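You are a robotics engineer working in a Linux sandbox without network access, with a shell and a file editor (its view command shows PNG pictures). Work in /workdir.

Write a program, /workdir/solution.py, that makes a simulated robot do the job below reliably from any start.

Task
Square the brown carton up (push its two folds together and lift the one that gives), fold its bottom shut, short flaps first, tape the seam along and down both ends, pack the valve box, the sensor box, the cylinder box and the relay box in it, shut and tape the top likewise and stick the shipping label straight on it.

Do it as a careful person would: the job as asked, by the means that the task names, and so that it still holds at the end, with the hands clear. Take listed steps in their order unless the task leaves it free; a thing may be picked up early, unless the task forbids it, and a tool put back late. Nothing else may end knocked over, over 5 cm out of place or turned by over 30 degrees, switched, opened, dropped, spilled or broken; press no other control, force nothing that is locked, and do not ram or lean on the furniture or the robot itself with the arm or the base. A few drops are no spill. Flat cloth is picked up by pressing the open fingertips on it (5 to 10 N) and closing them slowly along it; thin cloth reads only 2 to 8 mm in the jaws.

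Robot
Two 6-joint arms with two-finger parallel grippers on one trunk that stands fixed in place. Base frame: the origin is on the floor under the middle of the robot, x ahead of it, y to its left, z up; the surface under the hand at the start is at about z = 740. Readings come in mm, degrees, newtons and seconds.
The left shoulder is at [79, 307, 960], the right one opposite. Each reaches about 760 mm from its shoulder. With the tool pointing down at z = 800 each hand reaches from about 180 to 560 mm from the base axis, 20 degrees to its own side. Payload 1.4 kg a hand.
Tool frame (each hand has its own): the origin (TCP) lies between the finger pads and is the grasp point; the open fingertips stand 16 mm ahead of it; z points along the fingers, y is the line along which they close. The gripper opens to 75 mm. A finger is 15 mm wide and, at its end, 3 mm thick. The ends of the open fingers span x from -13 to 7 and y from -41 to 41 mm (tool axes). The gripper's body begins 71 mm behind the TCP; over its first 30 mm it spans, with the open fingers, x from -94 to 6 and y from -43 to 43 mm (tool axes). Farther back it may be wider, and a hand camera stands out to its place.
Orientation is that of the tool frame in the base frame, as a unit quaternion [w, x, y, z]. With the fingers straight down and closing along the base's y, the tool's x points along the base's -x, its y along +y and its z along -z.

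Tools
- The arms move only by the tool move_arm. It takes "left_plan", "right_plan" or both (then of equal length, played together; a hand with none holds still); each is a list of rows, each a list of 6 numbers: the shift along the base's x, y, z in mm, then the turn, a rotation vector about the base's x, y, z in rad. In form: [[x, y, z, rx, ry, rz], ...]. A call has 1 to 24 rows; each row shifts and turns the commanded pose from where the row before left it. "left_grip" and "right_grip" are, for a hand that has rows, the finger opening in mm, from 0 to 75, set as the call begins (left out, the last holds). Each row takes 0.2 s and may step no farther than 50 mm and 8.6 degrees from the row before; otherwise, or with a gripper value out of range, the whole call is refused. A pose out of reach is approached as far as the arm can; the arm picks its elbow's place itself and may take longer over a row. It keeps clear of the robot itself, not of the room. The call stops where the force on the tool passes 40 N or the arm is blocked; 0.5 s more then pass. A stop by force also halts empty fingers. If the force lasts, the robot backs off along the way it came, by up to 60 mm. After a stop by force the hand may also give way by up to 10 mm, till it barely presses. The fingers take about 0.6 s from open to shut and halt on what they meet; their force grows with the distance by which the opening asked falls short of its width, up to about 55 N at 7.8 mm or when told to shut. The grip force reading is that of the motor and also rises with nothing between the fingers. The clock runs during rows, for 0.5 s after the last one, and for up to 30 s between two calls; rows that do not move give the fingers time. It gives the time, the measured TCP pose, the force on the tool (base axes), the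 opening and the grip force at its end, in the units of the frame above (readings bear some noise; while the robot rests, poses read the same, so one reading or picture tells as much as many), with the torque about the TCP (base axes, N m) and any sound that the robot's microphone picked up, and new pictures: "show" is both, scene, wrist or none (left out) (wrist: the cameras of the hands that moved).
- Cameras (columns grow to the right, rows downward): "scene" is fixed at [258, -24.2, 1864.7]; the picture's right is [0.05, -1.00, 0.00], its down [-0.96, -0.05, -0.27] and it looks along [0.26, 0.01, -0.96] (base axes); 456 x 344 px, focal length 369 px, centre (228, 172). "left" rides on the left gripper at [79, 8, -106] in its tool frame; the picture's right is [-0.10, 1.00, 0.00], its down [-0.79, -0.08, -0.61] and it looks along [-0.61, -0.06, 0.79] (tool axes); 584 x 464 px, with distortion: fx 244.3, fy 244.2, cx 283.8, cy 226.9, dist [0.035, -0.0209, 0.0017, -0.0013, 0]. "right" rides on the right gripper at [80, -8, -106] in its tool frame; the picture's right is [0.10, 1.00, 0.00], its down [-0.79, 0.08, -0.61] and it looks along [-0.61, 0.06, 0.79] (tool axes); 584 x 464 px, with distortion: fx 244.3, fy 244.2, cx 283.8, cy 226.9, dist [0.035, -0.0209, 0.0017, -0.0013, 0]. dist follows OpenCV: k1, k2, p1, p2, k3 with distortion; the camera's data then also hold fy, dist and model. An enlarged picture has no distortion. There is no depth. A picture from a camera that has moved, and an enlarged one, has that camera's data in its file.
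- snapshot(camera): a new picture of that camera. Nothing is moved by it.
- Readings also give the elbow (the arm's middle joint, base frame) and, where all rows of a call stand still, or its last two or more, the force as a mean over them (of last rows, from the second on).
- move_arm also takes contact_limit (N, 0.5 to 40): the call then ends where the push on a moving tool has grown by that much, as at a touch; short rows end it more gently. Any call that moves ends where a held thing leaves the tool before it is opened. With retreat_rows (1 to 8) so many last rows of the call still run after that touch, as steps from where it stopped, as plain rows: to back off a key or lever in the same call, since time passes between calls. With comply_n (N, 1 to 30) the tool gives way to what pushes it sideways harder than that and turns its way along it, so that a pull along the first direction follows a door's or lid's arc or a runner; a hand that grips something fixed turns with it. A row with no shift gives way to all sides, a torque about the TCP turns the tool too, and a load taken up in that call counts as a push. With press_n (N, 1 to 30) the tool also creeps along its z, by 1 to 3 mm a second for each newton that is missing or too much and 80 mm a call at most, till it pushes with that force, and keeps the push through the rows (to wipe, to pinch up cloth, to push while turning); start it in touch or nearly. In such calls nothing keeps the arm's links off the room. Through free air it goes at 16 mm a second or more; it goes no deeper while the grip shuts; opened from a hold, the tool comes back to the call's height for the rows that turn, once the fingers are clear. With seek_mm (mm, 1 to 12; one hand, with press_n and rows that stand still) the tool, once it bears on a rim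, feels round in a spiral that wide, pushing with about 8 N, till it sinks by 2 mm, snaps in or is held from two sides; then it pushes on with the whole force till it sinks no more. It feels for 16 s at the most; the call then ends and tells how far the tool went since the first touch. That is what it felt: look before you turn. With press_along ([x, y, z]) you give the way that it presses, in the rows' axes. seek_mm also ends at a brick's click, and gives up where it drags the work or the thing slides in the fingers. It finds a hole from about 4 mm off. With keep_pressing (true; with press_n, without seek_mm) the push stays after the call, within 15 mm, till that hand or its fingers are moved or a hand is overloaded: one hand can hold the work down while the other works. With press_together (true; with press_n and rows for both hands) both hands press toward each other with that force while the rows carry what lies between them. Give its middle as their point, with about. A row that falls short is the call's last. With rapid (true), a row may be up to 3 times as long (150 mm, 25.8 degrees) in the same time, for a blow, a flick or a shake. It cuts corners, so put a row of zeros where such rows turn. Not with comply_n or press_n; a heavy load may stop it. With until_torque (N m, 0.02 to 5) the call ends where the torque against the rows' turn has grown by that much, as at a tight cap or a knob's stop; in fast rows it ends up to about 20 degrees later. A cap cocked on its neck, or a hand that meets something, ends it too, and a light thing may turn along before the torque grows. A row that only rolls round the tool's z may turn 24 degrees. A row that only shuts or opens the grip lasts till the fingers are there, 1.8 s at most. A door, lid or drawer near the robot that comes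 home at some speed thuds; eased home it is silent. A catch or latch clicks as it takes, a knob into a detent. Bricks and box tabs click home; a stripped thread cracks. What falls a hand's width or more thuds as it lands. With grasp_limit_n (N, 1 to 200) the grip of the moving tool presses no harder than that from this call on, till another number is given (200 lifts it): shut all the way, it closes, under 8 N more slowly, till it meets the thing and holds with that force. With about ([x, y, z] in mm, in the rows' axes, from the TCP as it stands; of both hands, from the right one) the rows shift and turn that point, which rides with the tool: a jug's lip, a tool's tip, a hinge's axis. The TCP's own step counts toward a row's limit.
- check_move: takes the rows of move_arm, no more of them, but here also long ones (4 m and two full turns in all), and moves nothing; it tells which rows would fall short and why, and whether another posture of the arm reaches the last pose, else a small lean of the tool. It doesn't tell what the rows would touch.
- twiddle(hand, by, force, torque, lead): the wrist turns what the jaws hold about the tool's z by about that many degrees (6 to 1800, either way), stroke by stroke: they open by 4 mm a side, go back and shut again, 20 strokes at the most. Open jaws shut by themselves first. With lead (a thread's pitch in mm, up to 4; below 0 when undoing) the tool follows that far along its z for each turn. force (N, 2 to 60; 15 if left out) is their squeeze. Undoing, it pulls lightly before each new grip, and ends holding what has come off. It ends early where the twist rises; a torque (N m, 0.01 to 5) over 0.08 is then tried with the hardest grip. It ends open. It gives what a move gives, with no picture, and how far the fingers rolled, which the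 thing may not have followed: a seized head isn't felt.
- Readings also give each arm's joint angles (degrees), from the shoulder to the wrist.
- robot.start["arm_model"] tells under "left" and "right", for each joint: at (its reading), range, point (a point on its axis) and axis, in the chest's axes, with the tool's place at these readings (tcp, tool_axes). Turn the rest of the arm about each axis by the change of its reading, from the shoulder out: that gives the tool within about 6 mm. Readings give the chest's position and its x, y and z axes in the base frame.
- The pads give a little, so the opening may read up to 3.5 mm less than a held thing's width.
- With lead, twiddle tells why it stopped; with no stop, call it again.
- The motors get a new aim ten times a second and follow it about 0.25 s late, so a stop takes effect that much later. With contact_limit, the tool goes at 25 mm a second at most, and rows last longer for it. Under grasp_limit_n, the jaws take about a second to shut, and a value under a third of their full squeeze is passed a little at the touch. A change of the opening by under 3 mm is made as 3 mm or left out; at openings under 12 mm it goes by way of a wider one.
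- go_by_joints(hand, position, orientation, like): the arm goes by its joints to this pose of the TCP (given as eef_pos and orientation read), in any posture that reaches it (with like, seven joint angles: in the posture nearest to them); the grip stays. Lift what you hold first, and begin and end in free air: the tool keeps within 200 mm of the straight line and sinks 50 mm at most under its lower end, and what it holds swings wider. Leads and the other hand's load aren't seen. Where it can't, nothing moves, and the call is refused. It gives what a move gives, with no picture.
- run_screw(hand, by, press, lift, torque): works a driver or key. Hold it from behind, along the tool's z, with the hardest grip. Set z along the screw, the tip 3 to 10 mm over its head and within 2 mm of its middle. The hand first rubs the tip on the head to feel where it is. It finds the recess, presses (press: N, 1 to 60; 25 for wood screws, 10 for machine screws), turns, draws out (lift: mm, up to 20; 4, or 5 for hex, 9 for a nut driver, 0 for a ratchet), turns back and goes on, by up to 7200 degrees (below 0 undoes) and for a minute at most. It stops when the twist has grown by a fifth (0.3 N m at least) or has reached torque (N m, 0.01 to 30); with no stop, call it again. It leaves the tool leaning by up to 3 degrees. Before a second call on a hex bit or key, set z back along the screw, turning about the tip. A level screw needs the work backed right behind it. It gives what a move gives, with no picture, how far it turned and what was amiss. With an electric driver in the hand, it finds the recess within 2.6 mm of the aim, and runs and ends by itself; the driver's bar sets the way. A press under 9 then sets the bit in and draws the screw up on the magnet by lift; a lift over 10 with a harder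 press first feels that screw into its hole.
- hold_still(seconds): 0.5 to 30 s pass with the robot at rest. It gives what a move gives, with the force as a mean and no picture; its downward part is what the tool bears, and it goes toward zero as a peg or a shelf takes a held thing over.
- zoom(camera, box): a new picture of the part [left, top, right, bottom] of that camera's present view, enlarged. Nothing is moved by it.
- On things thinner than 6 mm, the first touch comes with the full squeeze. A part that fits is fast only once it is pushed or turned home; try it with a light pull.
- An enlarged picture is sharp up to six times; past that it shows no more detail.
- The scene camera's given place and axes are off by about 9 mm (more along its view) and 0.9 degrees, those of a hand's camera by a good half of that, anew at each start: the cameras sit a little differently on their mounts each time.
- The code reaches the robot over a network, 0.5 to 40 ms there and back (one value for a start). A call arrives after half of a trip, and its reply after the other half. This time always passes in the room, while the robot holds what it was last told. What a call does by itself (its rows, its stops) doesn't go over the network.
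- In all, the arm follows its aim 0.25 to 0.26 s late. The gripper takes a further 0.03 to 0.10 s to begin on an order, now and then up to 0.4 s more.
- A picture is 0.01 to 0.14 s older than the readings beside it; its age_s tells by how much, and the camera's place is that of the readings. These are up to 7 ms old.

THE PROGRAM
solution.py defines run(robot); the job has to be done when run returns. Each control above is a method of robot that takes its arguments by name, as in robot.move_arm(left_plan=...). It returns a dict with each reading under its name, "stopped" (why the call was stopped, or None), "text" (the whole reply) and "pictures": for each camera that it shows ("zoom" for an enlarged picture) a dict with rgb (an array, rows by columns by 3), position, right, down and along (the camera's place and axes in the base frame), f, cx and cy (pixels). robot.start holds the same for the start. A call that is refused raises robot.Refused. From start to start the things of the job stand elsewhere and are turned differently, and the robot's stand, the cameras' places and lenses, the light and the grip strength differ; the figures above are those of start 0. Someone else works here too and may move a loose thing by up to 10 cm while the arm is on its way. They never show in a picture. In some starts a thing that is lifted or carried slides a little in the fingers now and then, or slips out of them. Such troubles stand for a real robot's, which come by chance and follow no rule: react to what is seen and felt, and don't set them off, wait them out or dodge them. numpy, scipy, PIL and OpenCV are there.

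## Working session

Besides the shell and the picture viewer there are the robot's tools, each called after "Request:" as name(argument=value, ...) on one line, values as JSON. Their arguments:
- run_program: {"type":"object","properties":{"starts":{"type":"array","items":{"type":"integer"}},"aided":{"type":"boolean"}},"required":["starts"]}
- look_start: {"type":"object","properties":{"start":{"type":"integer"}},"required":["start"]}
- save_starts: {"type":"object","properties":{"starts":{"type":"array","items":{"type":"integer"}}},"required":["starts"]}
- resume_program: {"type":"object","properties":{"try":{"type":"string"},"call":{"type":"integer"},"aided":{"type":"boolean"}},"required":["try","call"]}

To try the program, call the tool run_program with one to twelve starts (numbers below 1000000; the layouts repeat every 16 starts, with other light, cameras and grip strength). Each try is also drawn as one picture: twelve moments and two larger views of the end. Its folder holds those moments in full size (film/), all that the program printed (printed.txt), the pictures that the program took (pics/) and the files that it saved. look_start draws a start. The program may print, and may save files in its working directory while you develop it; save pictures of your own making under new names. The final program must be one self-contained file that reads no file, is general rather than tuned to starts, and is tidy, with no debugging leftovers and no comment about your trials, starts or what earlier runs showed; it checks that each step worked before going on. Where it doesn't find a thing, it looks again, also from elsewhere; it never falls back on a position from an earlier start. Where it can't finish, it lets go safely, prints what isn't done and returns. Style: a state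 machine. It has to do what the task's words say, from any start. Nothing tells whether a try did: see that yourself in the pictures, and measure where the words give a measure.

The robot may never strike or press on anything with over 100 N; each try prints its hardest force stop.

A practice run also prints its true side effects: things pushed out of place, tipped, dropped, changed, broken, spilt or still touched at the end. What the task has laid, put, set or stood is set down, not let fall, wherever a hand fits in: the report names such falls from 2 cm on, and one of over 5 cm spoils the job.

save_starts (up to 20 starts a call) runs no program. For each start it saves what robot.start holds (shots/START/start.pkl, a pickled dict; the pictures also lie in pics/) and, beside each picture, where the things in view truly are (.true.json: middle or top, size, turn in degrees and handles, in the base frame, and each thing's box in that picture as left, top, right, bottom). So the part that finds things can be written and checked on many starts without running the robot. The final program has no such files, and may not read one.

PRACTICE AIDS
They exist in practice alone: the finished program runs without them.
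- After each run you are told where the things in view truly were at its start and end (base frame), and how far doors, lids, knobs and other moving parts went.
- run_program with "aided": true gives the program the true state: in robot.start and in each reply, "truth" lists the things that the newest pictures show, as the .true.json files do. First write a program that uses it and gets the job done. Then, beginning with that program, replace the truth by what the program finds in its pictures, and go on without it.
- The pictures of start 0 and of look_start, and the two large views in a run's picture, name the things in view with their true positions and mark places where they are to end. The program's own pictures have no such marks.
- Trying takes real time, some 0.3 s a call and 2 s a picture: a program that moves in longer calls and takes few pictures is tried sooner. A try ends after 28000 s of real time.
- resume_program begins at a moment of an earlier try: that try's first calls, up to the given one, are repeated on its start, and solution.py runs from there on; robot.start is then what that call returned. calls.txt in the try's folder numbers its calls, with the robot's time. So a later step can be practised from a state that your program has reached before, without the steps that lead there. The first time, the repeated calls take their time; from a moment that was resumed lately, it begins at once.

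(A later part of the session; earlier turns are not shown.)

```bash
cd /workdir && cat src/d_room.py
```

```text
from c_things import *
# ---------------------------------------------------------------- keeping clear of things

# The hand as balls (x, y, z, radius) in the tool frame.
FINGER = np.array([[2, 1, 12, 4], [-7, 1, 12, 4], [0, 1, -5, 6], [-20, 1, -5, 6], [-3, 4, -26, 9], [-38, 4, -28, 9]]
                  + [[x, 7, -56, 14] for x in (-8, -45, -80)], float)
PALM = np.array([[x, y, -80, 15] for x in (-8, -44, -80) for y in (-29, 29)]
                + [[-44, 0, -105, 30], [-44, 0, -135, 30], [-44, 0, -166, 33],
                   [12, 0, -124, 8], [32, 0, -124, 8], [54, 0, -124, 8], [86, 0, -121, 19]], float)
FOREARM = np.array([[245, 0, 60, 42], [195, 0, 60, 42], [145, 0, 60, 38], [95, 0, 60, 42]]
                   + [[x, y, z, 48] for x, z in ((40, 45), (0, 0)) for y in (-18, 18)], float)
SHOULDER = np.array([[0, 0, 10, 75], [0, 0, -45, 70]], float)
SWEEP = vec(450, 450, 400, 250, 180, 120)  # mm that the hand moves per rad of each joint


def arm_balls(hand, q, opening):
    """The arm as balls; those of the fingers come first."""
    elbow, wrist, knuckle, T = chain(hand, q)
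    finger = FINGER + vec(0, opening / 2, 0, 0)
    balls = np.vstack([finger, finger * vec(1, -1, 1, 1), PALM])
    balls[:, :3] = apply(T, balls[:, :3])
    forearm = pose(elbow, rz(-SIDE[hand] * q[0]) @ ry(q[1] + q[2] - np.pi / 2))
    motor = knuckle + 68 * cross(knuckle - wrist, forearm[:3, 1]) / WRIST
    upper_arm = [[*(elbow + t * (BASE[hand] - elbow)), 40] for t in (0.3, 0.6, 0.9)]
    return np.vstack([balls, [*motor, 38], moved_balls(forearm, FOREARM), upper_arm])


def moved_balls(T, balls):
    return np.column_stack([apply(T, balls[:, :3]), balls[:, 3]])


def ball_gap(a, b):
    return (norm(a[:, None, :3] - b[None, :, :3], axis=2) - a[:, None, 3] - b[None, :, 3]).min()


def shoulder_gap(hand, balls):
    """How far these balls of an arm stay from the other arm's shoulder."""
    return ball_gap(balls, moved_balls(pose(BASE[OTHER[hand]]), SHOULDER))


def block_gaps(poses, halves, balls):
    """The distance of each ball (columns) from each block (rows)."""
    d = np.abs((balls[None, :, :3] - poses[:, None, :3, 3]) @ poses[:, :3, :3]) - halves[:, None]
    return norm(np.maximum(d, 0), axis=2) + np.minimum(d.max(2), 0) - balls[:, 3]


class Room:
    """Blocks (name, pose, half sizes) to keep clear of; the fingers may touch those named in touch."""

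    def __init__(self, blocks, touch=(), ignore=()):
        self.names, poses, halves = zip(*(b for b in blocks if not b[0].startswith(ignore)))
        self.poses, self.halves = np.array(poses), np.array(halves)
        self.touched = [k for k, name in enumerate(self.names) if name.startswith(touch)]

    def gaps(self, balls):
        gaps = block_gaps(self.poses, self.halves, balls)
        gaps[self.touched, :2 * len(FINGER)] = np.inf
        return gaps.min(1)

    def gap(self, balls):
        return self.gaps(balls).min()


class Stroke(NamedTuple):
    """Something for the hands to do: make turns any of the (cost, ...) options into their ways in the work frame.

    load is what the hand carries, as balls in the tool frame; rest holds the balls of the other arm if that is at work too;
    blocks are those to keep clear of besides the world's.
    """
    what: str
    frame: np.ndarray
    options: list
    make: Callable
    grip: dict
    touch: tuple = ()
    ignore: tuple = ()
    load: np.ndarray = np.zeros((0, 4))
    rest: tuple = ()
    blocks: tuple = ()

    def ways(self, option=()):
        return {hand: placed(self.frame, way) for hand, way in self.make(*option).items()}

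    def balls(self, hand, q):
        balls = arm_balls(hand, q, self.grip.get(hand, 45))
        return np.vstack([balls, moved_balls(fk(hand, q), self.load)]) if len(self.load) else balls

    def swept(self, option=()):
        return np.vstack([self.balls(hand, ik(hand, goal.pose)[0]) for hand, way in self.ways(option).items() for goal in way])


class Mover:
    """Chooses and drives paths that are in reach and clear of the room and of the other arm."""

    def __init__(self, arms, world):
        self.arms, self.world = arms, world
        self.shapes = {thing.name: thing.balls() for thing in world.things}
        self.dice = np.random.default_rng(0)

    def balls(self, hand, q=None, opening=None):
        q = self.arms.q(hand) if q is None else q
        balls = arm_balls(hand, q, self.arms.opening(hand) if opening is None else opening)
        load = self.world.held(hand)
        return np.vstack([balls, moved_balls(fk(hand, q) @ load.grasp, self.shapes[load.name])]) if load else balls

    def room(self, stroke, ignore=()):
        return Room([*self.world.blocks(), *stroke.blocks], stroke.touch, stroke.ignore + ignore)

    def slack(self, stroke, option, room, enough=-np.inf):
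        """The least room (mm) for the arms in a stroke; a degree short of a joint's limit counts as 2 mm."""
        ways = stroke.ways(option)
        least, joints = np.inf, {h: [] for h in ways}
        for hand, way in ways.items():
            for goal in way:
                q, margin = ik(hand, goal.pose)
                joints[hand].append(q)
                least = min(least, 2 * deg(margin) - (30 if margin < 0 else 0))
                if least < enough:
                    return least
        for k in range(max(map(len, ways.values()))):
            both = [stroke.balls(h, qs[min(k, len(qs) - 1)]) for h, qs in joints.items()]
            least = min(least, *map(room.gap, both), *map(shoulder_gap, ways, both))
            if len(both) + len(stroke.rest) == 2:
                least = min(least, ball_gap(*both, *stroke.rest) - 10)
            if least < enough:
                break
        return least

    def best(self, stroke, need=0.0, plenty=20.0, ignore=()):
        """The stroke's option that leaves the most room less its cost; None if none leaves enough."""
        room = self.room(stroke, ignore)
        top, chosen = -np.inf, None
        for cost, *option in sorted(stroke.options, key=lambda o: o[0]):
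            if plenty - cost <= top:
                break
            slack = self.slack(stroke, option, room, max(top + cost, need))
            if slack >= need and min(slack, plenty) - cost > top:
                top, chosen = min(slack, plenty) - cost, option
        return chosen

    def can(self, stroke, need=5.0, ignore=()):
        return self.best(stroke, need, need, ignore=ignore) is not None

    def choose(self, stroke):
        for need in (5, -4):
            if (chosen := self.best(stroke, need)) is not None:
                return chosen
        raise Trouble(f"no clear way to {stroke.what}")

    def low_parts(self, stroke, ignore):
        """Blocks round those parts of the arms that come near the table in a stroke."""
        balls = stroke.swept(self.best(stroke, -np.inf, ignore=ignore))
        return [("arm", pose(ball[:3]), np.full(3, ball[3] + 8)) for ball in balls if ball[2] - ball[3] < TABLE + 50]

    def route(self, goals, room, openings):
        """Joint waypoints (hands by joints) that take these hands to their goals together, or None."""
        hands = list(goals)
        rest = [self.balls(h) for h in SIDE if h not in goals]
        first = np.array([ik(h, self.arms.aim(h))[0] for h in hands])
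        last = np.array([ik(h, goals[h])[0] for h in hands])

        def room_at(qs):
            both = [self.balls(h, q, openings.get(h)) for h, q in zip(hands, qs)]
            apart = min(ball_gap(*both, *rest) - 10, *map(shoulder_gap, hands, both))
            over_table = [(balls[0, 0] - self.world.near) / 3 if self.world.held(h) else np.inf for h, balls in zip(hands, both)]
            return np.column_stack([[[*room.gaps(balls), apart] for balls in both], over_table]), np.array([balls[0, :3] for balls in both])

        ends = [room_at(first), room_at(last)]

        def clear(a, b):
            for t in self.dice.permutation(fractions(np.abs((b - a) * SWEEP).sum(1).max() / 25 + 1)):
                gaps, tips = room_at(a + t * (b - a))
                wanted = 25.0
                for end_gaps, end_tips in ends:
                    wanted = np.minimum(wanted, np.minimum(end_gaps - 3, 0.7 * end_gaps) + 0.15 * norm(tips - end_tips, axis=1, keepdims=True))
                if (gaps < wanted).any():
                    return False
            return True

        def near(qs, spread):
            found = []
            for hand, q in zip(hands, qs):
                T = fk(hand, q)
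                shift = self.dice.normal(0, spread / 2, 3) + self.dice.uniform(0, spread) * UP - self.dice.uniform(0, spread) * T[:3, 2]
                found.append(ik(hand, shifted(T, shift))[0] + self.dice.normal(0, spread / 500, 6) * vec(0, 0, 0, 1, 1, 1))
            return np.clip(found, Q_LOW + vec(0.1, 0.1, 0.5, 0.1, 0.15, 0.1), Q_HIGH - 0.15)

        if clear(first, last):
            return [first, last]
        for spread in (50, 100, 160, 240, 320)[:5 if rest else 2]:
            ways = [[first, near(first + t * (last - first), spread), last] for t in self.dice.uniform(0, 1, 25)]
            ways += [[first, near(first, spread), near(last, spread), last] for _ in range(45 if rest else 10)]
            for way in sorted(ways, key=lambda w: norm(np.diff(w, axis=0) * SWEEP, axis=2).sum()):
                if all(clear(a, b) for a, b in zip(way, way[1:])):
                    return way
        return None

    def travel(self, goals, grip=None):
        """Takes the hands through free air to their goals, together if that is clear, else in turn; jaws shut first and open last."""
        grip = grip or {}
        goals = {h: T for h, T in goals.items() if h in grip or span(T, self.arms.aim(h), 1, 1) > 1}
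        require(all(ik(h, T)[1] > -0.02 for h, T in goals.items()), "a hand's goal is out of reach")
        room = Room(self.world.blocks())
        wider = {h: opening for h, opening in grip.items() if opening > self.arms.opening(h) + 3}
        narrower = {h: opening for h, opening in grip.items() if h not in wider}
        while goals:
            in_turn = sorted(goals, key=lambda h: -ball_gap(self.balls(h, ik(h, goals[h])[0]), self.balls(OTHER[h])))
            for hands in dict.fromkeys([tuple(goals), *((h,) for h in in_turn)]):
                way = self.route({h: goals[h] for h in hands}, room, narrower)
                if way is not None:
                    break
            require(way is not None, "no clear route for the arm")
            self.drive(hands, way, {h: narrower[h] for h in hands if h in narrower})
            goals = {h: T for h, T in goals.items() if h not in hands}
        if wider:
            self.arms.play({h: [self.arms.aim(h)] for h in wider}, wider)

    def drive(self, hands, way, grip):
        loaded = any(map(self.world.held, hands))
        pace = (40, 7.5) if loaded else (60, 15)
        paths = {h: [] for h in hands}
        for a, b in zip(way, way[1:]):
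            marks = [[fk(h, q) for h, q in zip(hands, a + t * (b - a))] for t in np.linspace(0, 1, 5)]
            steps = sum(max(span(A, B, *pace) for A, B in zip(u, v)) for u, v in zip(marks, marks[1:]))
            for t in fractions(steps + 0.7):
                for h, q in zip(hands, a + (t - 0.1 * np.sin(2 * np.pi * t)) * (b - a)):
                    paths[h].append(fk(h, q))
        self.arms.play(paths, grip, rapid=not loaded)
```

```bash
cd /workdir && cat ctx lg; W=220 ./ctx 086_start4 26 6 1
```

```text
#!/bin/bash
# ctx run [before after nth]: the log round a mishap
n=$(./lg $1 | grep -n '^!!\|Traceback' | sed -n "${4:-1}p" | cut -d: -f1); ./lg $1 | sed -n "$((n-${2:-10}>0?n-${2:-10}:1)),$((n+${3:-2}))p" | cut -c1-${W:-190}
#!/bin/bash
# lg run [from-call to-call]: compact log
awk -v a=${2:-0} -v b=${3:-99999} '{ if (match($0,/\[[0-9]+\] /)) n=substr($0,RSTART+1,RLENGTH-3)+0; if (n>=a && n<=b) print }' /workdir/runs/$1/log.txt | sed 's/  */ /g; s/\[ /[/g; s/\. / /g; s/\.\]/]/g; s/ \]/]/g; s/-0\([] ]\)/0\1/g'
 [54] look l cpu0.4 carton (414,-330,817) y91 roll90 sq79 err [-3.7 -2.2 -0.4] [-0.1 0.2 -0.6] 290/303;
 [55] stand t111 L lag[0 -1 0] F[0 0 0] g43.7 | (418,-328,818) y91 roll90 sq79 
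 [56] grip t112 L lag[-1 5 -16] F[0 0 -2] g2.6 | (415,-331,821) y91 roll93 sq76 bb-9
 [58] stand t119 L lag[-3 2 -6] F[0 0 0] g2.6 | (417,-227,867) y119 roll180 sq76 
 [59] grip t121 L lag[-2 3 -6] F[0 0 0] g33.8 | (418,-227,866) y119 roll180 sq76 
 [60] stand t122 L lag[1 -1 8] F[0 1 1] g33.8 
 [61] park t125 L lag[2 1 0] F[0 0 -2] g33.8 | (418,-228,866) y119 roll-180 sq76 
 [62] look cpu0.3 carton (414,-232,867) y118 roll180 sq76 err [-3.7 -4.4 0.9] [0.1 -0.2 -0.7] 392/397;
== [62] stand t125 wall126 pics16
== [62] fold_short_flaps t125 wall126 pics16
 [63] approach t128 L lag[-1 0 1] F[0 0 0] g0.0 R lag[0 1 0] F[0 0 0] g0.0 | (418,-227,866) y119 roll-180 sq76 
 [67] look lr cpu0.6 carton (414,-231,867) y118 roll-180 sq76 err [-4.1 -3.8 0.7] [0.1 0.2 -0.4] 439/477;
 [68] fold t131 L lag[0 0 1] F[0 0 0] g0.0 R lag[1 1 3] F[0 0 0] g0.0 | (418,-228,866) y119 roll-180 sq76 
 [69] push t132 L lag[-2 0 -3] F[2 -4 -1] g0.0 R lag[3 -3 0] F[-1 3 -1] g0.0 N3.5 got16 lever67 | (426,-226,868) y120 roll180 sq74 lb14
 [70] push t133 L lag[1 -3 -1] F[3 -5 -3] g0.0 R lag[2 -1 0] F[-1 2 0] g0.0 N3.5 got30 lever63 | (431,-227,867) y121 roll180 sq75 lb25 fb-5
 [71] push t134 L lag[0 -2 -7] F[2 -4 -4] g0.0 R lag[-1 1 -1] F[-1 2 0] g0.0 N3.7 got42 lever66 | (434,-229,866) y121 roll-180 sq76 lb35 fb-7
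 [72] push t135 L lag[-1 -1 -11] F[3 -5 -6] g0.0 R lag[-3 4 -2] F[-1 2 0] g0.0 N4.2 got49 lever66 | (436,-230,866) y121 roll-180 sq78 lb41 fb-8
 [73] push t136 L lag[-1 -3 -13] F[3 -5 -7] g0.0 R lag[-4 6 -2] F[0 2 0] g0.0 N5.2 got53 lever64 | (437,-232,866) y121 roll180 sq79 lb45 fb-8
 [74] push t137 L lag[0 -2 -13] F[3 -5 -8] g0.0 R lag[-4 6 -2] F[0 2 0] g0.0 N6.4 got56 lever63 | (437,-232,866) y121 roll-180 sq80 lb50 fb-9
 [75] push t138 L lag[-3 -1 -15] F[2 -5 -8] g0.0 R lag[-6 8 -2] F[-1 2 0] g0.0 N7.5 got59 lever64 | (438,-233,866) y121 roll-180 sq81 lb53 fb-8
 [76] push t138 L lag[-2 -1 -13] F[2 -5 -9] g0.0 R lag[-6 8 -1] F[-1 2 0] g0.0 N8.9 got62 lever62 | (438,-234,866) y121 roll-180 sq81 lb57 fb-9
 [77] push t139 L lag[-4 0 -14] F[2 -5 -10] g0.0 R lag[-7 9 -1] F[-1 2 0] g0.0 N10.1 got64 lever63 | (439,-235,866) y121 roll-180 sq82 lb59 fb-9
 [78] push t140 L lag[-5 0 -12] F[2 -4 -11] g0.0 R lag[-7 10 -2] F[0 2 0] g0.0 N11.5 got67 lever62 | (439,-235,866) y121 roll180 sq83 lb63 fb-9
 [79] push t141 L lag[-2 -5 21] F[-1 0 -5] g0.0 R lag[-6 6 -3] F[0 1 0] g0.0 N12.8 got105 lever50 | (434,-231,869) y119 roll180 sq88 lb105
 [80] push t142 L lag[30 -46 64] F[0 0 -1] g0.0 R lag[-6 5 -4] F[0 1 0] g0.0 N10.7 got0 lever77 | (373,-130,867) y110 roll177 sq87 lb89
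 [81] fold t144 L lag[1 1 3] F[0 0 0] g0.0 R lag[0 -1 0] F[-1 0 0] g0.0 | (380,-132,866) y110 roll-180 sq87 lb63
!! fold_short_flaps: no clear way to fold the flaps
 [82] back_off t145 L lag[1 -1 1] F[0 -1 0] g0.0 R lag[0 0 0] F[0 0 0] g0.0 
 [83] back_off t147 R lag[-2 1 3] F[-1 0 0] g0.0 
 search carton 0.53 (552,122,867) y68 roll180 sq76 lb58
 reconsider carton 0.22 (419,-239,867) y118 roll-180 sq76 lb58 -> (419,-239,867) y118 roll180 sq76 lb58 
 refuted carton 133/598
 search carton 0.51 (576,266,867) y173 roll180 sq76 lb58
```

```bash
cd /workdir && W=220 ./ctx 086_start7 22 14 1; echo; echo; W=220 ./ctx 086_start7 40 4 2
```

```text
 [100] push t170 R lag[4 2 3] F[0 0 -4] g0.0 L lag[-1 0 1] F[0 1 1] g0.0 N6.2 got100 lever57 | (475,-118,866) y117 roll-180 sq87 lb63 rb100
 [101] push t171 R lag[3 5 6] F[1 0 -4] g0.0 L lag[-1 0 1] F[0 1 1] g0.0 N6.3 got115 lever55 | (475,-118,866) y117 roll-180 sq87 lb63 rb114
 [102] push t172 R lag[3 8 12] F[0 -1 -3] g0.0 L lag[-1 0 1] F[0 1 1] g0.0 N6.1 got122 lever55 | (475,-118,866) y117 roll-180 sq87 lb63 rb120
 [103] fold t174 R lag[2 0 1] F[0 0 1] g0.0 L lag[0 1 1] F[-1 1 1] g0.0 | (475,-118,866) y117 roll-180 sq87 lb63 rb60
== [103] crease t174 wall166 pics26
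 [104] approach t176 L lag[-1 1 -1] F[0 1 -2] g0.0 R lag[2 1 1] F[0 0 0] g0.0 
 [105] approach t178 R lag[2 1 0] F[0 0 0] g66.1 
 [108] look r cpu0.6 carton (472,-122,867) y117 roll-180 sq88 lb58 rb58 err [-2.9 -4.7 0.8] [0.3 0.2 0] 395/428;
 [109] crease t182 R lag[-2 4 -10] F[1 1 -4] g66.1 | (473,-116,868) y117 roll180 sq88 lb124 rb60
 [110] grip t183 R lag[-1 1 -8] F[1 1 -4] g6.3 | (479,-119,866) y118 roll-180 sq87 lb172 rb60
 [112] grip t187 R lag[-2 1 -9] F[1 1 -4] g60.1 | (474,-117,866) y117 roll180 sq87 lb130 rb60
 [113] crease t189 R lag[1 1 4] F[0 0 2] g60.1 | (474,-117,866) y117 roll-180 sq87 lb121 rb60
== [113] crease t189 wall180 pics28
 [114] approach t190 R lag[2 -2 2] F[0 0 1] g60.1 
 [115] approach t192 R lag[2 -3 1] F[0 0 1] g66.2 
 [118] look r cpu0.5 carton (471,-121,867) y117 roll-180 sq87 lb94 rb58 err [-3.4 -3.9 0.8] [0.3 0.2 0] 329/367;
 [119] crease t196 R lag[2 -6 -10] F[1 -1 -4] g66.2 | (474,-116,866) y116 roll180 sq88 lb100 rb124
 [120] grip t197 R lag[1 -6 -9] F[1 -1 -4] g6.1 | (467,-111,867) y120 roll180 sq88 lb99 rb172
 [121] crease t198 R lag[4 -10 -9] F[2 -1 -4] g5.9 | (463,-135,867) y129 roll180 sq88 lb99 rb172
 [122] grip t199 R lag[3 -6 -7] F[1 -1 -3] g59.8 | (466,-144,866) y131 roll180 sq88 lb99 rb131
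 [123] crease t201 R lag[0 0 0] F[0 0 0] g59.8 | (467,-146,866) y131 roll-180 sq88 lb99 rb96
== [123] fold_long_flaps t201 wall192 pics30
!! fold_long_flaps: no clear way to fold the flaps
 [124] back_off t202 L lag[0 0 -1] F[0 0 -1] g0.0 R lag[0 -1 0] F[0 0 0] g59.8 
 [128] look lr cpu0.7 carton (463,-150,867) y131 roll180 sq88 lb94 rb95 err [-3.6 -3.9 0.5] [0.1 0 0.1] 328/347;
 [129] park t207 L lag[0 0 0] F[0 0 1] g0.0 R lag[-3 -2 1] F[-1 0 -1] g59.8 | ?
 [130] look cpu0.2 tape gun (615,-699,769) y9 err ? 11/11; valve box (523,156,758) y84 err [-3.8 -1.7 0] [0 0 -0.7] 25/25; sensor box (635,-104,754) y165 err [-3.3 -2.7 0] [0 0 -0.7] 26/26; cylinder box (426,140,756) y29
 [131] park t208 R lag[1 0 0] F[0 0 1] g59.8 
 [132] look cpu0.3 carton (463,-149,867) y131 roll-180 sq87 lb93 rb96 err ? 276/294;
== [132] fold_long_flaps t208 wall200 pics35
 [133] approach t211 L lag[-3 0 -3] F[1 -2 -2] g0.0 R lag[3 3 -1] F[0 1 0] g0.0 | (467,-146,866) y131 roll-180 sq88 lb99 rb96
 [137] look lr cpu0.7 carton (463,-150,867) y131 roll-180 sq88 lb93 rb96 err [-3.7 -4 0.3] [0.1 0.1 -0.1] 366/396;
 [138] fold t214 L lag[-2 -2 7] F[1 -1 0] g0.0 R lag[2 3 0] F[1 1 -1] g0.0 
 [139] push t215 L lag[-1 0 13] F[-1 -3 -1] g0.0 R lag[0 2 -1] F[3 3 -1] g0.0 N3.5 got15 lever59 | (461,-151,867) y131 roll180 sq87 lb99 rb96 fb6 bb7
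 [140] push t216 L lag[-8 -7 9] F[-3 -4 -1] g0.0 R lag[0 3 -1] F[3 3 -1] g0.0 N3.7 got19 lever60 | (460,-151,868) y131 roll179 sq87 lb99 rb96 fb7 bb11
 [141] push t217 L lag[-9 -8 7] F[-3 -5 -3] g0.0 R lag[1 3 -1] F[4 4 -1] g0.0 N4.9 got22 lever59 | (459,-152,867) y129 roll180 sq89 lb99 rb96 fb8 bb13
 [142] push t218 L lag[-8 -7 7] F[-4 -5 -3] g0.0 R lag[2 4 0] F[5 5 -2] g0.0 N6.2 got26 lever59 | (458,-154,867) y128 roll180 sq90 lb99 rb96 fb10 bb15


 [204] tape t304 L lag[-1 -1 1] F[0 0 0] g30.2 
 [205] tape t306 L lag[-1 2 -1] F[0 1 -4] g30.2 
 [206] !move_arm: heard: rip, rip
 [206] tape t311 R lag[5 8 3] F[1 0 -7] g21.8 roller goal[25 0 12] true[21 8 12] 
 [209] look r cpu0.5 carton (454,-157,867) y132 roll180 sq87 lb93 rb96 fb91 bb90 lt-2 err [-4 -3.1 0.5] [0.2 0 0.4] 239/263; tape gun (379,-80,1054) y-50 err [-2.5 -5.2 2.5] [0.4 0.6 -0.4] 199/211;
 [210] !move_arm: heard: rip
 [210] approach t315 L lag[-2 0 1] F[0 0 0] g30.2 | (458,-153,866) y132 roll180 sq87 lb99 rb96 fb90 bb90
 [213] look l cpu0.5 carton (454,-158,867) y132 roll-180 sq87 lb93 rb96 fb91 bb90 err [-3.8 -4.4 0.7] [-0.3 0.1 0] 369/407;
 [214] tape t318 L lag[-1 -2 0] F[0 -1 -18] g29.7 | (457,-154,866) y132 roll180 sq87 lb99 rb96 fb90 bb90
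 [215] tape t319 R lag[6 8 0] F[2 0 -7] g21.8 roller goal[32 0 13] true[28 10 13] 
 [216] !move_arm: heard: rip
 [216] tape t320 R lag[7 14 0] F[4 1 -8] g21.8 roller goal[62 -7 13] true[54 7 13] 
 [217] !move_arm: heard: rip
 [217] tape t322 R lag[4 14 -1] F[2 1 -7] g21.8 roller goal[93 -12 13] true[83 0 12] 
 [218] !move_arm: heard: rip
 [218] tape t323 R lag[2 15 -1] F[1 1 -7] g21.8 roller goal[109 -11 13] true[98 0 13] 
 [219] tape t325 R lag[4 2 -1] F[3 0 -1] g21.8 roller goal[133 0 -5] true[136 3 -8] 
 [220] !move_arm: heard: rip
 [220] tape t328 R lag[3 16 -6] F[7 -3 -1] g21.8 roller goal[126 0 -66] true[126 6 -66] | (464,-153,866) y135 roll180 sq87 lb99 rb96 fb90 bb90
 [221] !move_arm: heard: snap
 [221] tape t331 R lag[7 2 2] F[4 1 -2] g21.8 roller goal[171 0 -50] true[194 -17 -56] | (489,-147,866) y146 roll-180 sq87 lb99 rb96 fb90 bb90
 [222] tape t332 L lag[1 0 1] F[0 0 -1] g30.2 | (489,-147,866) y146 roll180 sq87 lb99 rb96 fb90 bb90
 [223] tape t335 L lag[1 3 0] F[0 1 -4] g30.2 
 [224] tape t336 R lag[4 0 -2] F[3 1 -1] g21.8 roller goal[196 0 45] true[221 -27 41] 
== [224] check_tape t336 wall333 pics52
 [227] set_down t353 R lag[5 3 -2] F[3 0 -4] g21.8 roller goal[-377 142 -105] true[-310 262 -105] | (489,-148,866) y146 roll-180 sq87 lb93 rb96 fb91 bb90
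 [228] set_down t355 R lag[5 5 -4] F[3 1 -8] g21.8 roller goal[-377 142 -152] true[-312 263 -149] | (489,-147,866) y146 roll180 sq88 lb93 rb96 fb91 bb90
 [229] let_go t356 R lag[5 3 -2] F[2 1 -4] g41.8 
 [230] set_down t357 R lag[4 2 -3] F[2 0 -4] g41.8 | (489,-148,866) y146 roll180 sq87 lb93 rb96 fb90 bb90
 [231] park t360 R lag[2 2 -2] F[1 0 0] g41.8 | ?
 [232] look cpu0.2 carton (485,-149,867) y146 roll180 sq87 lb93 rb96 fb91 bb90 err ? 268/294;
 tape scene 16,15,14,11,9,9,6,6,7,7,9
 [233] check_tape t363 L lag[-2 0 -2] F[0 -1 -2] g30.2 R lag[1 3 -5] F[0 0 0] g41.8 | (489,-147,866) y146 roll180 sq87 lb99 rb96 fb90 bb90
 [234] check_tape t365 L lag[-3 1 -3] F[0 -1 -2] g75.1 R lag[1 5 -6] F[0 1 -1] g74.9 
 refuted tape gun 8/22
 search tape gun 0.00 None
 [238] look lr cpu1.3 carton (486,-148,867) y146 roll180 sq87 lb93 rb96 fb91 bb90 err [-2.9 -1.1 0.5] [0 0 0] 325/363;
 tape left 17,19,18
 tape right 18,18,18
== [238] turn_over t366 wall358 pics56
!! turn_over: no clear way to carry the carton
 [239] back_off t368 L lag[0 0 -1] F[0 0 -1] g75.1 R lag[-1 -1 0] F[0 0 0] g74.9 
 [240] back_off t369 L lag[0 1 -1] F[0 0 -1] g75.1 
 [241] back_off t371 R lag[3 4 -2] F[0 1 0] g74.9 
 [245] look lr cpu0.7 carton (486,-148,867) y146 roll-180 sq87 lb93 rb96 fb91 bb90 err [-3.2 -1.1 0.4] [0 0 0] 336/374;
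```

```bash
cd /workdir && for s in 6 12 13 14 15; do echo "-- $s"; ./lg 086_start$s | grep -E "goal\[(126 0 -66|171 0 -50|133 0 -5)\]|snap| tape (left|right|scene)" | cut -c1-190; done; cat tapes.py | head -30
```

```text
-- 6
 [222] tape t339 R lag[2 2 -3] F[1 1 1] g21.8 roller goal[133 0 -5] true[134 1 -5] 
 [223] tape t342 R lag[-1 14 -8] F[3 -4 0] g21.8 roller goal[126 0 -66] true[125 1 -63] | (422,-174,866) y128 roll-180 sq88 lb98 rb97 fb90 bb90 rt-3
 [224] !move_arm: heard: snap
 [224] tape t346 R lag[3 -2 -1] F[3 0 -1] g21.8 roller goal[171 0 -50] true[181 -7 -52] | (422,-174,866) y129 roll-180 sq88 lb98 rb97 fb90 bb90 rt-3
 tape scene 21,20,20,19,19,18,19,18,17,16,15
 tape left 13,14,13
 tape right 15,16,17
 [508] !move_arm: heard: rip, snap, rip, rip, rip
 [527] tape t738 R lag[1 -3 -2] F[1 0 0] g21.8 roller goal[133 0 -5] true[137 -2 -6] 
 [528] !move_arm: heard: rip, rip, snap, rip
 [528] tape t742 R lag[1 12 -7] F[5 -4 0] g21.8 roller goal[126 0 -66] true[125 3 -64] | (434,-169,792) y123 roll0 sq87 lb96 rb92 fb90 bb91 lt99 rt100 ft90 bt90
 [529] !move_arm: heard: snap
 [529] tape t745 R lag[0 -3 -3] F[1 0 -1] g21.8 roller goal[171 0 -50] true[178 -2 -49] | (435,-169,792) y123 roll0 sq87 lb96 rb92 fb90 bb91 lt99 rt100 ft90 bt90
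 tape scene 20,20,19,20,20,19,18,18,17,16,16
 tape left 17,16,17
 tape right 18,18,18
-- 12
 [198] tape t300 R lag[2 -1 2] F[1 0 0] g21.8 roller goal[133 0 -5] true[136 -5 -10] 
 [199] tape t303 R lag[-1 13 -3] F[3 -4 0] g21.8 roller goal[126 0 -66] true[126 -1 -68] | (431,-200,866) y130 roll180 sq87 lb98 rb97 fb90 bb90
 [200] tape t306 R lag[2 -2 3] F[1 0 0] g21.8 roller goal[171 0 -50] true[182 -10 -58] | (431,-201,866) y130 roll-180 sq87 lb98 rb97 fb90 bb90
 [203] !move_arm: heard: snap
 tape scene 21,20,20,21,20,20,19,20,20,19,18
 tape left 12,15,15
 tape right 16,16,16
 [549] !move_arm: heard: rip, snap, rip, rip, rip
 [568] tape t801 R lag[-1 -2 5] F[-2 0 1] g21.8 roller goal[133 0 -5] true[135 -5 -13] 
 [569] !move_arm: heard: rip, rip, snap, rip
 [569] tape t804 R lag[-2 6 0] F[2 -5 0] g21.8 roller goal[126 0 -66] true[126 -2 -71] 
 [570] tape t807 R lag[-1 -3 4] F[-2 0 2] g21.8 roller goal[171 0 -50] true[175 -4 -58] | (434,-190,792) y125 roll0 sq87 lb93 rb91 fb90 bb91 lt99 rt98 ft90 bt90
 [573] !move_arm: heard: snap
 tape scene 21,20,20,21,21,19,21,19,20,18,18
 tape left 17,17,18
 tape right 16,16,17
-- 13
 [194] tape t280 R lag[1 -1 2] F[1 0 0] g21.7 roller goal[133 0 -5] true[137 -9 -10] | (434,-163,866) y129 roll180 sq87 lb99 rb97 fb90 bb90
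 [195] tape t283 R lag[-2 12 -4] F[4 -4 0] g21.7 roller goal[126 0 -66] true[124 -9 -66] | (435,-163,866) y129 roll180 sq87 lb99 rb97 fb90 bb90
 [196] !move_arm: heard: snap
 [196] tape t286 R lag[1 1 2] F[-1 0 1] g21.7 roller goal[171 0 -50] true[177 -13 -54] | (435,-163,866) y130 roll180 sq87 lb99 rb97 fb90 bb90
 tape scene 16,15,13,11,10,8,7,7,6,6,6
 tape left 16,14,16
 tape right 16,17,17
 [539] !move_arm: heard: rip, snap, rip, rip
 [558] tape t792 R lag[3 -2 1] F[2 -1 -1] g21.7 roller goal[133 0 -5] true[138 -8 -9] 
 [559] !move_arm: heard: rip, rip, snap, rip
 [559] tape t794 R lag[3 11 -4] F[6 -5 -1] g21.7 roller goal[126 0 -66] true[125 0 -67] | (446,-162,793) y126 roll0 sq87 lb99 rb90 fb91 bb90 lt100 rt102 ft90 bt90
 [560] tape t798 R lag[4 -1 1] F[3 0 -3] g21.7 roller goal[171 0 -50] true[177 -3 -55] 
 [563] !move_arm: heard: snap
 tape scene 15,15,13,12,11,10,9,8,8,7,8
 tape left 16,16,17
 tape right 17,16,18
-- 14
 [199] tape t296 R lag[2 0 4] F[1 0 0] g21.8 roller goal[133 0 -5] true[135 0 -12] 
 [200] tape t299 R lag[-1 12 -1] F[4 -4 0] g21.8 roller goal[126 0 -66] true[124 1 -68] | (447,-153,866) y134 roll-180 sq87 lb98 rb96 fb90 bb90 rt2
 [201] tape t302 R lag[2 -3 4] F[0 0 0] g21.8 roller goal[171 0 -50] true[181 -6 -59] 
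 [204] !move_arm: heard: snap
 tape scene 21,20,20,19,19,18,17,15,13,12,10
 tape left 12,14,15
 tape right 15,15,16
 [496] !move_arm: heard: rip, snap, rip, rip
 [515] tape t747 R lag[2 1 1] F[1 0 1] g21.8 roller goal[133 0 -5] true[137 0 -10] 
 [516] !move_arm: heard: rip, snap, rip
 [516] tape t750 R lag[1 10 -2] F[4 -4 1] g21.8 roller goal[126 0 -66] true[125 3 -69] 
 [517] tape t753 R lag[2 -3 4] F[1 0 0] g21.8 roller goal[171 0 -50] true[179 -2 -58] 
 [520] !move_arm: heard: snap
 tape scene 20,19,20,19,18,18,17,15,14,12,11
 tape left 16,16,16
 tape right 18,17,19
-- 15
 [190] tape t288 R lag[0 1 2] F[-1 0 1] g21.9 roller goal[133 0 -5] true[137 -6 -9] 
 [191] tape t291 R lag[-2 24 -3] F[2 -3 1] g21.9 roller goal[126 0 -66] true[126 1 -67] | (459,-156,866) y138 roll-180 sq87 lb99 rb97 fb90 bb90
 [192] !move_arm: heard: snap
 [192] tape t294 R lag[0 1 5] F[-3 -1 3] g21.9 roller goal[171 0 -50] true[194 -28 -58] | (477,-151,866) y146 roll-180 sq87 lb99 rb97 fb90 bb90
 tape scene 19,19,19,19,19,19,19,19,19,19,19
 tape left 17,17,17
 tape right 16,15,15
import re,glob,sys
for f in sorted(g for a in sys.argv[1:] for g in glob.glob(f'runs/{a}*/log.txt')):
    for sec in open(f).read().split('== ['):
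        if '] tape ' in sec.split('\n')[0]:
            out=[]
            for l in sec.split('\n'):
                m=re.search(r'goal\[(.*?)\] true\[(.*?)\]',l)
                if m:
                    g,t=[[round(float(x)) for x in m[i].split()] for i in (1,2)]
                    if g[0]>75: out.append(f'{g[0]},{g[2]}>{t[0]},{t[1]},{t[2]}')
                if 'snap' in l: out.append('SNAP')
            if out: print(f[5:16],sec.split(']')[0],*out)
        if 'check_tape' in sec.split('\n')[0] and 'tape scene' in sec: print('      look',re.search(r'\[(\d+)\] look lr',sec)[1],*re.findall(r'  tape (\w+ [-,\d.]+)',sec))
```

```bash
cd /workdir && ./lg 086_start4 28 54 | cut -c1-200; ./lg 086_start4 84 132 | grep -v "search\|back_off" | cut -c1-170 | head -50
```

```text
 [30] look r cpu0.7 carton (478,-390,746) y79 roll90 sq2 err [-5.3 -3.4 -0.4] [0.2 0 -0.8] 289/289;
 [32] slide t57 R lag[0 0 1] F[0 0 0] g74.9 | (415,-392,746) y89 roll90 sq2 
 [33] park t59 R lag[1 1 0] F[0 0 -1] g74.9 
 [34] look cpu0.3 carton (410,-395,746) y89 roll90 sq2 err [-5.4 -3 -0.2] [0.2 -0.1 -0.7] 342/342;
== [34] slide t59 wall67 pics9
== [34] square t59 wall67 pics9
 [35] approach t63 L lag[-2 0 -4] F[0 -1 -1] g0.0 R lag[1 1 -2] F[0 0 0] g0.0 
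 [39] look lr cpu0.7 carton (410,-394,746) y88 roll90 sq2 err [-4.7 -2.4 -0.3] [0 -0.1 -0.9] 341/350;
 [40] feel_for_folds t67 L lag[-1 -2 1] F[0 -1 -4] g0.0 R lag[2 0 -1] F[0 0 -4] g0.0 
 [41] feel_for_folds t68 R lag[3 0 4] F[0 0 2] g0.0 
 [42] feel_for_folds t69 L lag[2 2 -1] F[0 -4 -6] g0.0 R lag[3 0 4] F[0 4 2] g0.0 | (416,-378,747) y89 roll90 sq2 
 [44] square t77 L lag[3 -2 10] F[0 -4 0] g0.0 R lag[2 -9 1] F[0 1 0] g0.0 | (422,-291,819) y89 roll90 sq98 
 [45] square t80 L lag[-11 -10 5] F[-1 -5 -1] g0.0 R lag[2 11 0] F[0 7 -4] g0.0 | (421,-259,808) y88 roll90 sq126 
 [47] square t98 L lag[2 -1 5] F[0 1 1] g0.0 R lag[1 0 0] F[0 0 0] g0.0 | (418,-328,817) y91 roll90 sq79 
 [48] park t102 L lag[1 0 1] F[0 0 0] g0.0 R lag[0 -1 1] F[0 0 0] g0.0 
 [49] look cpu0.2 carton (414,-331,817) y91 roll90 sq79 err [-4 -2.6 -0.2] [0.2 0.1 -0.8] 271/272;
== [49] square t102 wall102 pics13
== [49] stand t102 wall102 pics13
 [50] approach t107 L lag[1 1 -2] F[0 0 0] g0.0 
 [51] approach t108 L lag[2 1 -4] F[0 0 0] g43.7 
 [54] look l cpu0.4 carton (414,-330,817) y91 roll90 sq79 err [-3.7 -2.2 -0.4] [-0.1 0.2 -0.6] 290/303;
 [87] look lr cpu59.0 carton (576,266,867) y173 roll180 sq76 lb58 MISSING err [195.6 398.2 0.5] [0 0 62.8] 0/0;
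 [88] park t181 L lag[2 1 1] F[0 0 0] g0.0 R lag[0 -1 1] F[0 0 0] g0.0 | (399,-77,866) y109 roll180 sq86 lb63
 reconsider sensor box 0.10 same [40 18 14]
 reconsider cylinder box 0.29 same [62.5 17 16]
 refuted carton 0/258 sensor box 2/44 cylinder box 9/34
 [89] look cpu4.6 tape gun (561,-701,769) y10 err ? 128/128; valve box (637,120,758) y170 err [0.5 -5.3 -0.1] [0 0 -0.7] 52/52; sensor box (492,76,754) y150 MISSING err [
 [90] park t186 L lag[1 0 1] F[0 0 0] g0.0 
 refuted cylinder box 9/33
 [91] look cpu0.6 carton (396,-81,867) y108 roll-180 sq86 lb61 bb-2 err [-3 -4 0.5] [-0.1 0 -0.7] 360/364;
 [92] approach t190 L lag[0 -2 2] F[1 -1 0] g0.0 R lag[1 2 0] F[3 2 1] g0.0 | (399,-77,866) y109 roll-180 sq86 lb63 bb-2
 [93] approach t192 L lag[-1 -3 2] F[1 -1 0] g50.2 
 refuted cylinder box 9/33
 [97] look lr cpu1.1 carton (397,-79,867) y108 roll-180 sq86 lb63 fb-2 err [-2 -2.4 0.2] [0.1 0.1 -0.6] 498/528;
 [98] carry t196 L lag[0 2 -2] F[3 -6 0] g50.2 R lag[3 0 0] F[0 8 1] g0.0 | (401,-75,867) y111 roll179 sq86 lb63
 [99] carry t200 L lag[-2 -4 4] F[-3 2 2] g50.2 R lag[0 1 -1] F[0 0 0] g0.0 | (421,-221,866) y122 roll180 sq86 lb63
 [103] look lr cpu0.7 carton (417,-225,867) y122 roll-180 sq87 lb62 fb-2 err [-4 -3.4 0.4] [0.1 0.2 -0.9] 542/554;
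== [103] fold_short_flaps t201 wall253 pics30
!! fold_short_flaps: no clear way to fold the flaps
 refuted cylinder box 8/34
 [110] look lr cpu1.7 carton (417,-225,867) y122 roll-180 sq86 lb62 err [-3.8 -3.7 0.7] [0 0.1 -0.6] 587/602;
 [111] park t210 L lag[-1 -1 -2] F[0 0 -1] g50.2 R lag[0 0 0] F[0 0 0] g0.0 | (421,-222,866) y123 roll180 sq86 lb62
 [112] look cpu0.3 tape gun (561,-701,769) y10 err ? 128/128; valve box (637,119,758) y171 err [0.5 -5.6 -0.1] [0 0 -0.5] 52/52; sensor box (493,77,754) y151 err [0.6 -2.
 [113] park t212 L lag[-2 0 -1] F[0 0 -1] g50.2 | (421,-222,866) y123 roll180 sq86 lb61
 [114] look cpu0.3 carton (417,-226,867) y122 roll-180 sq86 lb61 err [-4.3 -3.8 0.7] [0 0 -0.6] 360/364;
== [114] fold_short_flaps t212 wall266 pics35
!! fold_short_flaps: no clear way to fold the flaps
 [119] look lr cpu0.8 carton (417,-226,867) y122 roll-180 sq86 lb61 bb-2 err [-4.3 -4.2 0.6] [0 0.1 -0.9] 514/555;
 [120] park t216 L lag[1 0 0] F[0 0 2] g50.2 | (421,-222,866) y123 roll180 sq86 lb61 bb-2
 [121] look cpu0.3 tape gun (561,-701,769) y9 err ? 128/128; valve box (637,119,758) y171 err [0.5 -5.6 -0.1] [0 0 -0.4] 52/52; sensor box (493,77,754) y151 err [0.7 -2.3
 [122] park t217 L lag[1 0 3] F[0 0 0] g50.2 R lag[0 0 0] F[0 0 0] g0.0 | (421,-222,866) y123 roll180 sq86 lb60 bb-2
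 [123] look cpu0.3 carton (417,-226,867) y122 roll-180 sq86 lb60 bb-2 err [-4.6 -4.5 0.7] [0 0 -0.6] 358/361;
== [123] fold_short_flaps t217 wall273 pics40
!! fold_short_flaps: no clear way to fold the flaps
 [128] look lr cpu0.8 carton (417,-226,867) y122 roll-180 sq86 lb60 bb-3 lt2 err [-4.3 -4.7 0.6] [0 0.1 -0.9] 515/551;
 [129] park t221 L lag[-1 0 1] F[0 0 0] g50.2 | (421,-222,866) y123 roll180 sq86 lb60 bb-3 lt2
 [130] look cpu0.3 tape gun (561,-701,769) y9 err ? 129/129; valve box (637,119,758) y171 err [0.5 -5.6 -0.1] [0 0 -0.4] 52/52; sensor box (493,77,754) y151 err [0.7 -2.2
 [131] park t222 L lag[1 0 -1] F[0 0 -1] g50.2 
 [132] look cpu0.3 carton (417,-226,867) y122 roll-180 sq86 lb60 bb-3 err [-4.7 -4.7 0.7] [0 0 -0.6] 363/365;
== [132] fold_short_flaps t222 wall280 pics45
== [132] end t222 wall280 pics45
```

```bash
cd /workdir; ./py tapes.py 079_start1 084_start11 086 | cut -c1-200; cat ortho.py; for r in 079_start1 084_start11; do ./lg $r | grep -n "snap" ; done
```

```text
079_start1/ 197 92,12>87,-2,12 126,-66>126,-5,-64 SNAP 171,-50>173,-3,-52 196,45>201,-10,43
079_start1/ 488 SNAP 92,13>89,-6,12 SNAP 126,-66>127,-2,-69 171,-50>172,-5,-53 SNAP 196,45>201,-6,42
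084_start11 200 95,12>87,-7,12 134,-10>140,-7,-23 126,-66>126,1,-69 SNAP 171,-50>175,-2,-56 196,45>201,-3,40
      look 252 scene 0.97 left 1.00 right 1.00
084_start11 502 SNAP 93,13>88,0,13 131,-10>139,-7,-20 SNAP 126,-66>125,4,-67 171,-50>174,0,-53 SNAP 196,45>201,-3,42
      look 553 scene 1.00 left 1.00 right 1.00
086_start12 163 93,13>83,0,13 111,13>103,-3,12 133,-5>136,-5,-10 126,-66>126,-1,-68 171,-50>182,-10,-58 SNAP 196,45>208,-11,38
      look 217 scene 21,20,20,21,20,20,19,20,20,19,18 left 12,15,15 right 16,16,16
086_start12 533 SNAP 94,12>85,1,12 109,12>99,2,13 133,-5>135,-5,-13 SNAP 126,-66>126,-2,-71 171,-50>175,-4,-58 SNAP 196,45>202,-4,39
      look 586 scene 21,20,20,21,21,19,21,19,20,18,18 left 17,17,18 right 16,16,17
086_start13 159 95,13>86,-4,11 111,13>102,-6,12 133,-5>137,-9,-10 126,-66>124,-9,-66 SNAP 171,-50>177,-13,-54 196,45>205,-12,39
      look 213 scene 16,15,13,11,10,8,7,7,6,6,6 left 16,14,16 right 16,17,17
086_start13 523 SNAP 90,13>83,-7,12 107,13>102,-9,12 133,-5>138,-8,-9 SNAP 126,-66>125,0,-67 171,-50>177,-3,-55 SNAP 196,45>205,-5,40
      look 576 scene 15,15,13,12,11,10,9,8,8,7,8 left 16,16,17 right 17,16,18
086_start14 164 94,13>86,-2,12 109,13>101,-1,13 133,-5>135,0,-12 126,-66>124,1,-68 171,-50>181,-6,-59 SNAP 196,45>205,-6,38
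      look 217 scene 21,20,20,19,19,18,17,15,13,12,10 left 12,14,15 right 15,15,16
086_start14 480 SNAP 93,13>85,0,12 109,13>103,-2,12 133,-5>137,0,-10 SNAP 126,-66>125,3,-69 171,-50>179,-2,-58 SNAP 196,45>205,-1,38
      look 534 scene 20,19,20,19,18,18,17,15,14,12,11 left 16,16,16 right 18,17,19
086_start15 155 94,12>89,-6,13 110,12>105,-6,13 133,-5>137,-6,-9 126,-66>126,1,-67 SNAP 171,-50>194,-28,-58 196,45>216,-33,39
      look 210 scene 19,19,19,19,19,19,19,19,19,19,19 left 17,17,17 right 16,15,15
086_start6/ 187 92,12>86,-3,12 107,12>102,-4,12 133,-5>134,1,-5 126,-66>125,1,-63 SNAP 171,-50>181,-7,-52 196,45>205,-8,45
      look 241 scene 21,20,20,19,19,18,19,18,17,16,15 left 13,14,13 right 15,16,17
086_start6/ 492 SNAP 88,13>87,-1,11 104,13>103,-3,13 133,-5>137,-2,-6 SNAP 126,-66>125,3,-64 SNAP 171,-50>178,-2,-49 196,45>202,-1,44
      look 545 scene 20,20,19,20,20,19,18,18,17,16,16 left 17,16,17 right 18,18,18
086_start7/ 184 93,13>83,0,12 109,13>98,0,13 133,-5>136,3,-8 126,-66>126,6,-66 SNAP 171,-50>194,-17,-56 196,45>221,-27,41
      look 238 scene 16,15,14,11,9,9,6,6,7,7,9 left 17,19,18 right 18,18,18
"""ortho.py run:call ...: the carton's top and ends, rectified, from a check_tape look"""
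from replay import *
def faces(j):
    L=j.carton.lid(); out=[]
    for cam,f,n in (('right',lambda u,v:(-END+0*u,v,u-104),104),('scene',lambda u,v:(u-113,v,0*u),226),('left',lambda u,v:(END+0*u,v,-u),104)):
        V=j.eyes.latest[cam]; u,v=np.meshgrid(np.arange(n*1.),np.arange(-80.,80)); P=apply(L,np.stack(f(u,v),-1)); px=V.project(P)[0]
        im=sample(V.rgb.transpose(2,0,1),px[:,:,None],np.arange(3)); hid=sample(V.hidden(j.arms.offset)*1.,px,order=0)>0
        im=im/np.percentile(im[...,0],80)*200; im[hid&((u+v)%8==0)]=(0,0,255); out+=[im,np.zeros((160,3,3))]
    return np.clip(np.hstack(out),0,255).astype(np.uint8).copy()
if __name__=='__main__':
    ims=[]
    for a in sys.argv[1:]:
        r,c=a.split(':'); j,things,d=setup(r,int(c)); j.eyes.look(things,d['hands']); im=faces(j); cv2.putText(im,a,(110,14),0,.45,(0,0,0),1); ims.append(im)
    ims+=[0*ims[0]]*(-len(ims)%3)
    cv2.imwrite('v/a.png',np.vstack([np.hstack(ims[i:i+3]) for i in range(0,len(ims),3)])[...,::-1])
207: [227] !move_arm: heard: snap
469: [503] !move_arm: heard: rip, snap, rip, rip
484: [517] !move_arm: heard: rip, rip, snap, rip
489: [521] !move_arm: heard: snap
239: [237] !move_arm: heard: snap
486: [518] !move_arm: heard: rip, snap, rip, rip
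510: [537] !move_arm: heard: rip, snap, rip
515: [541] !move_arm: heard: snap
```

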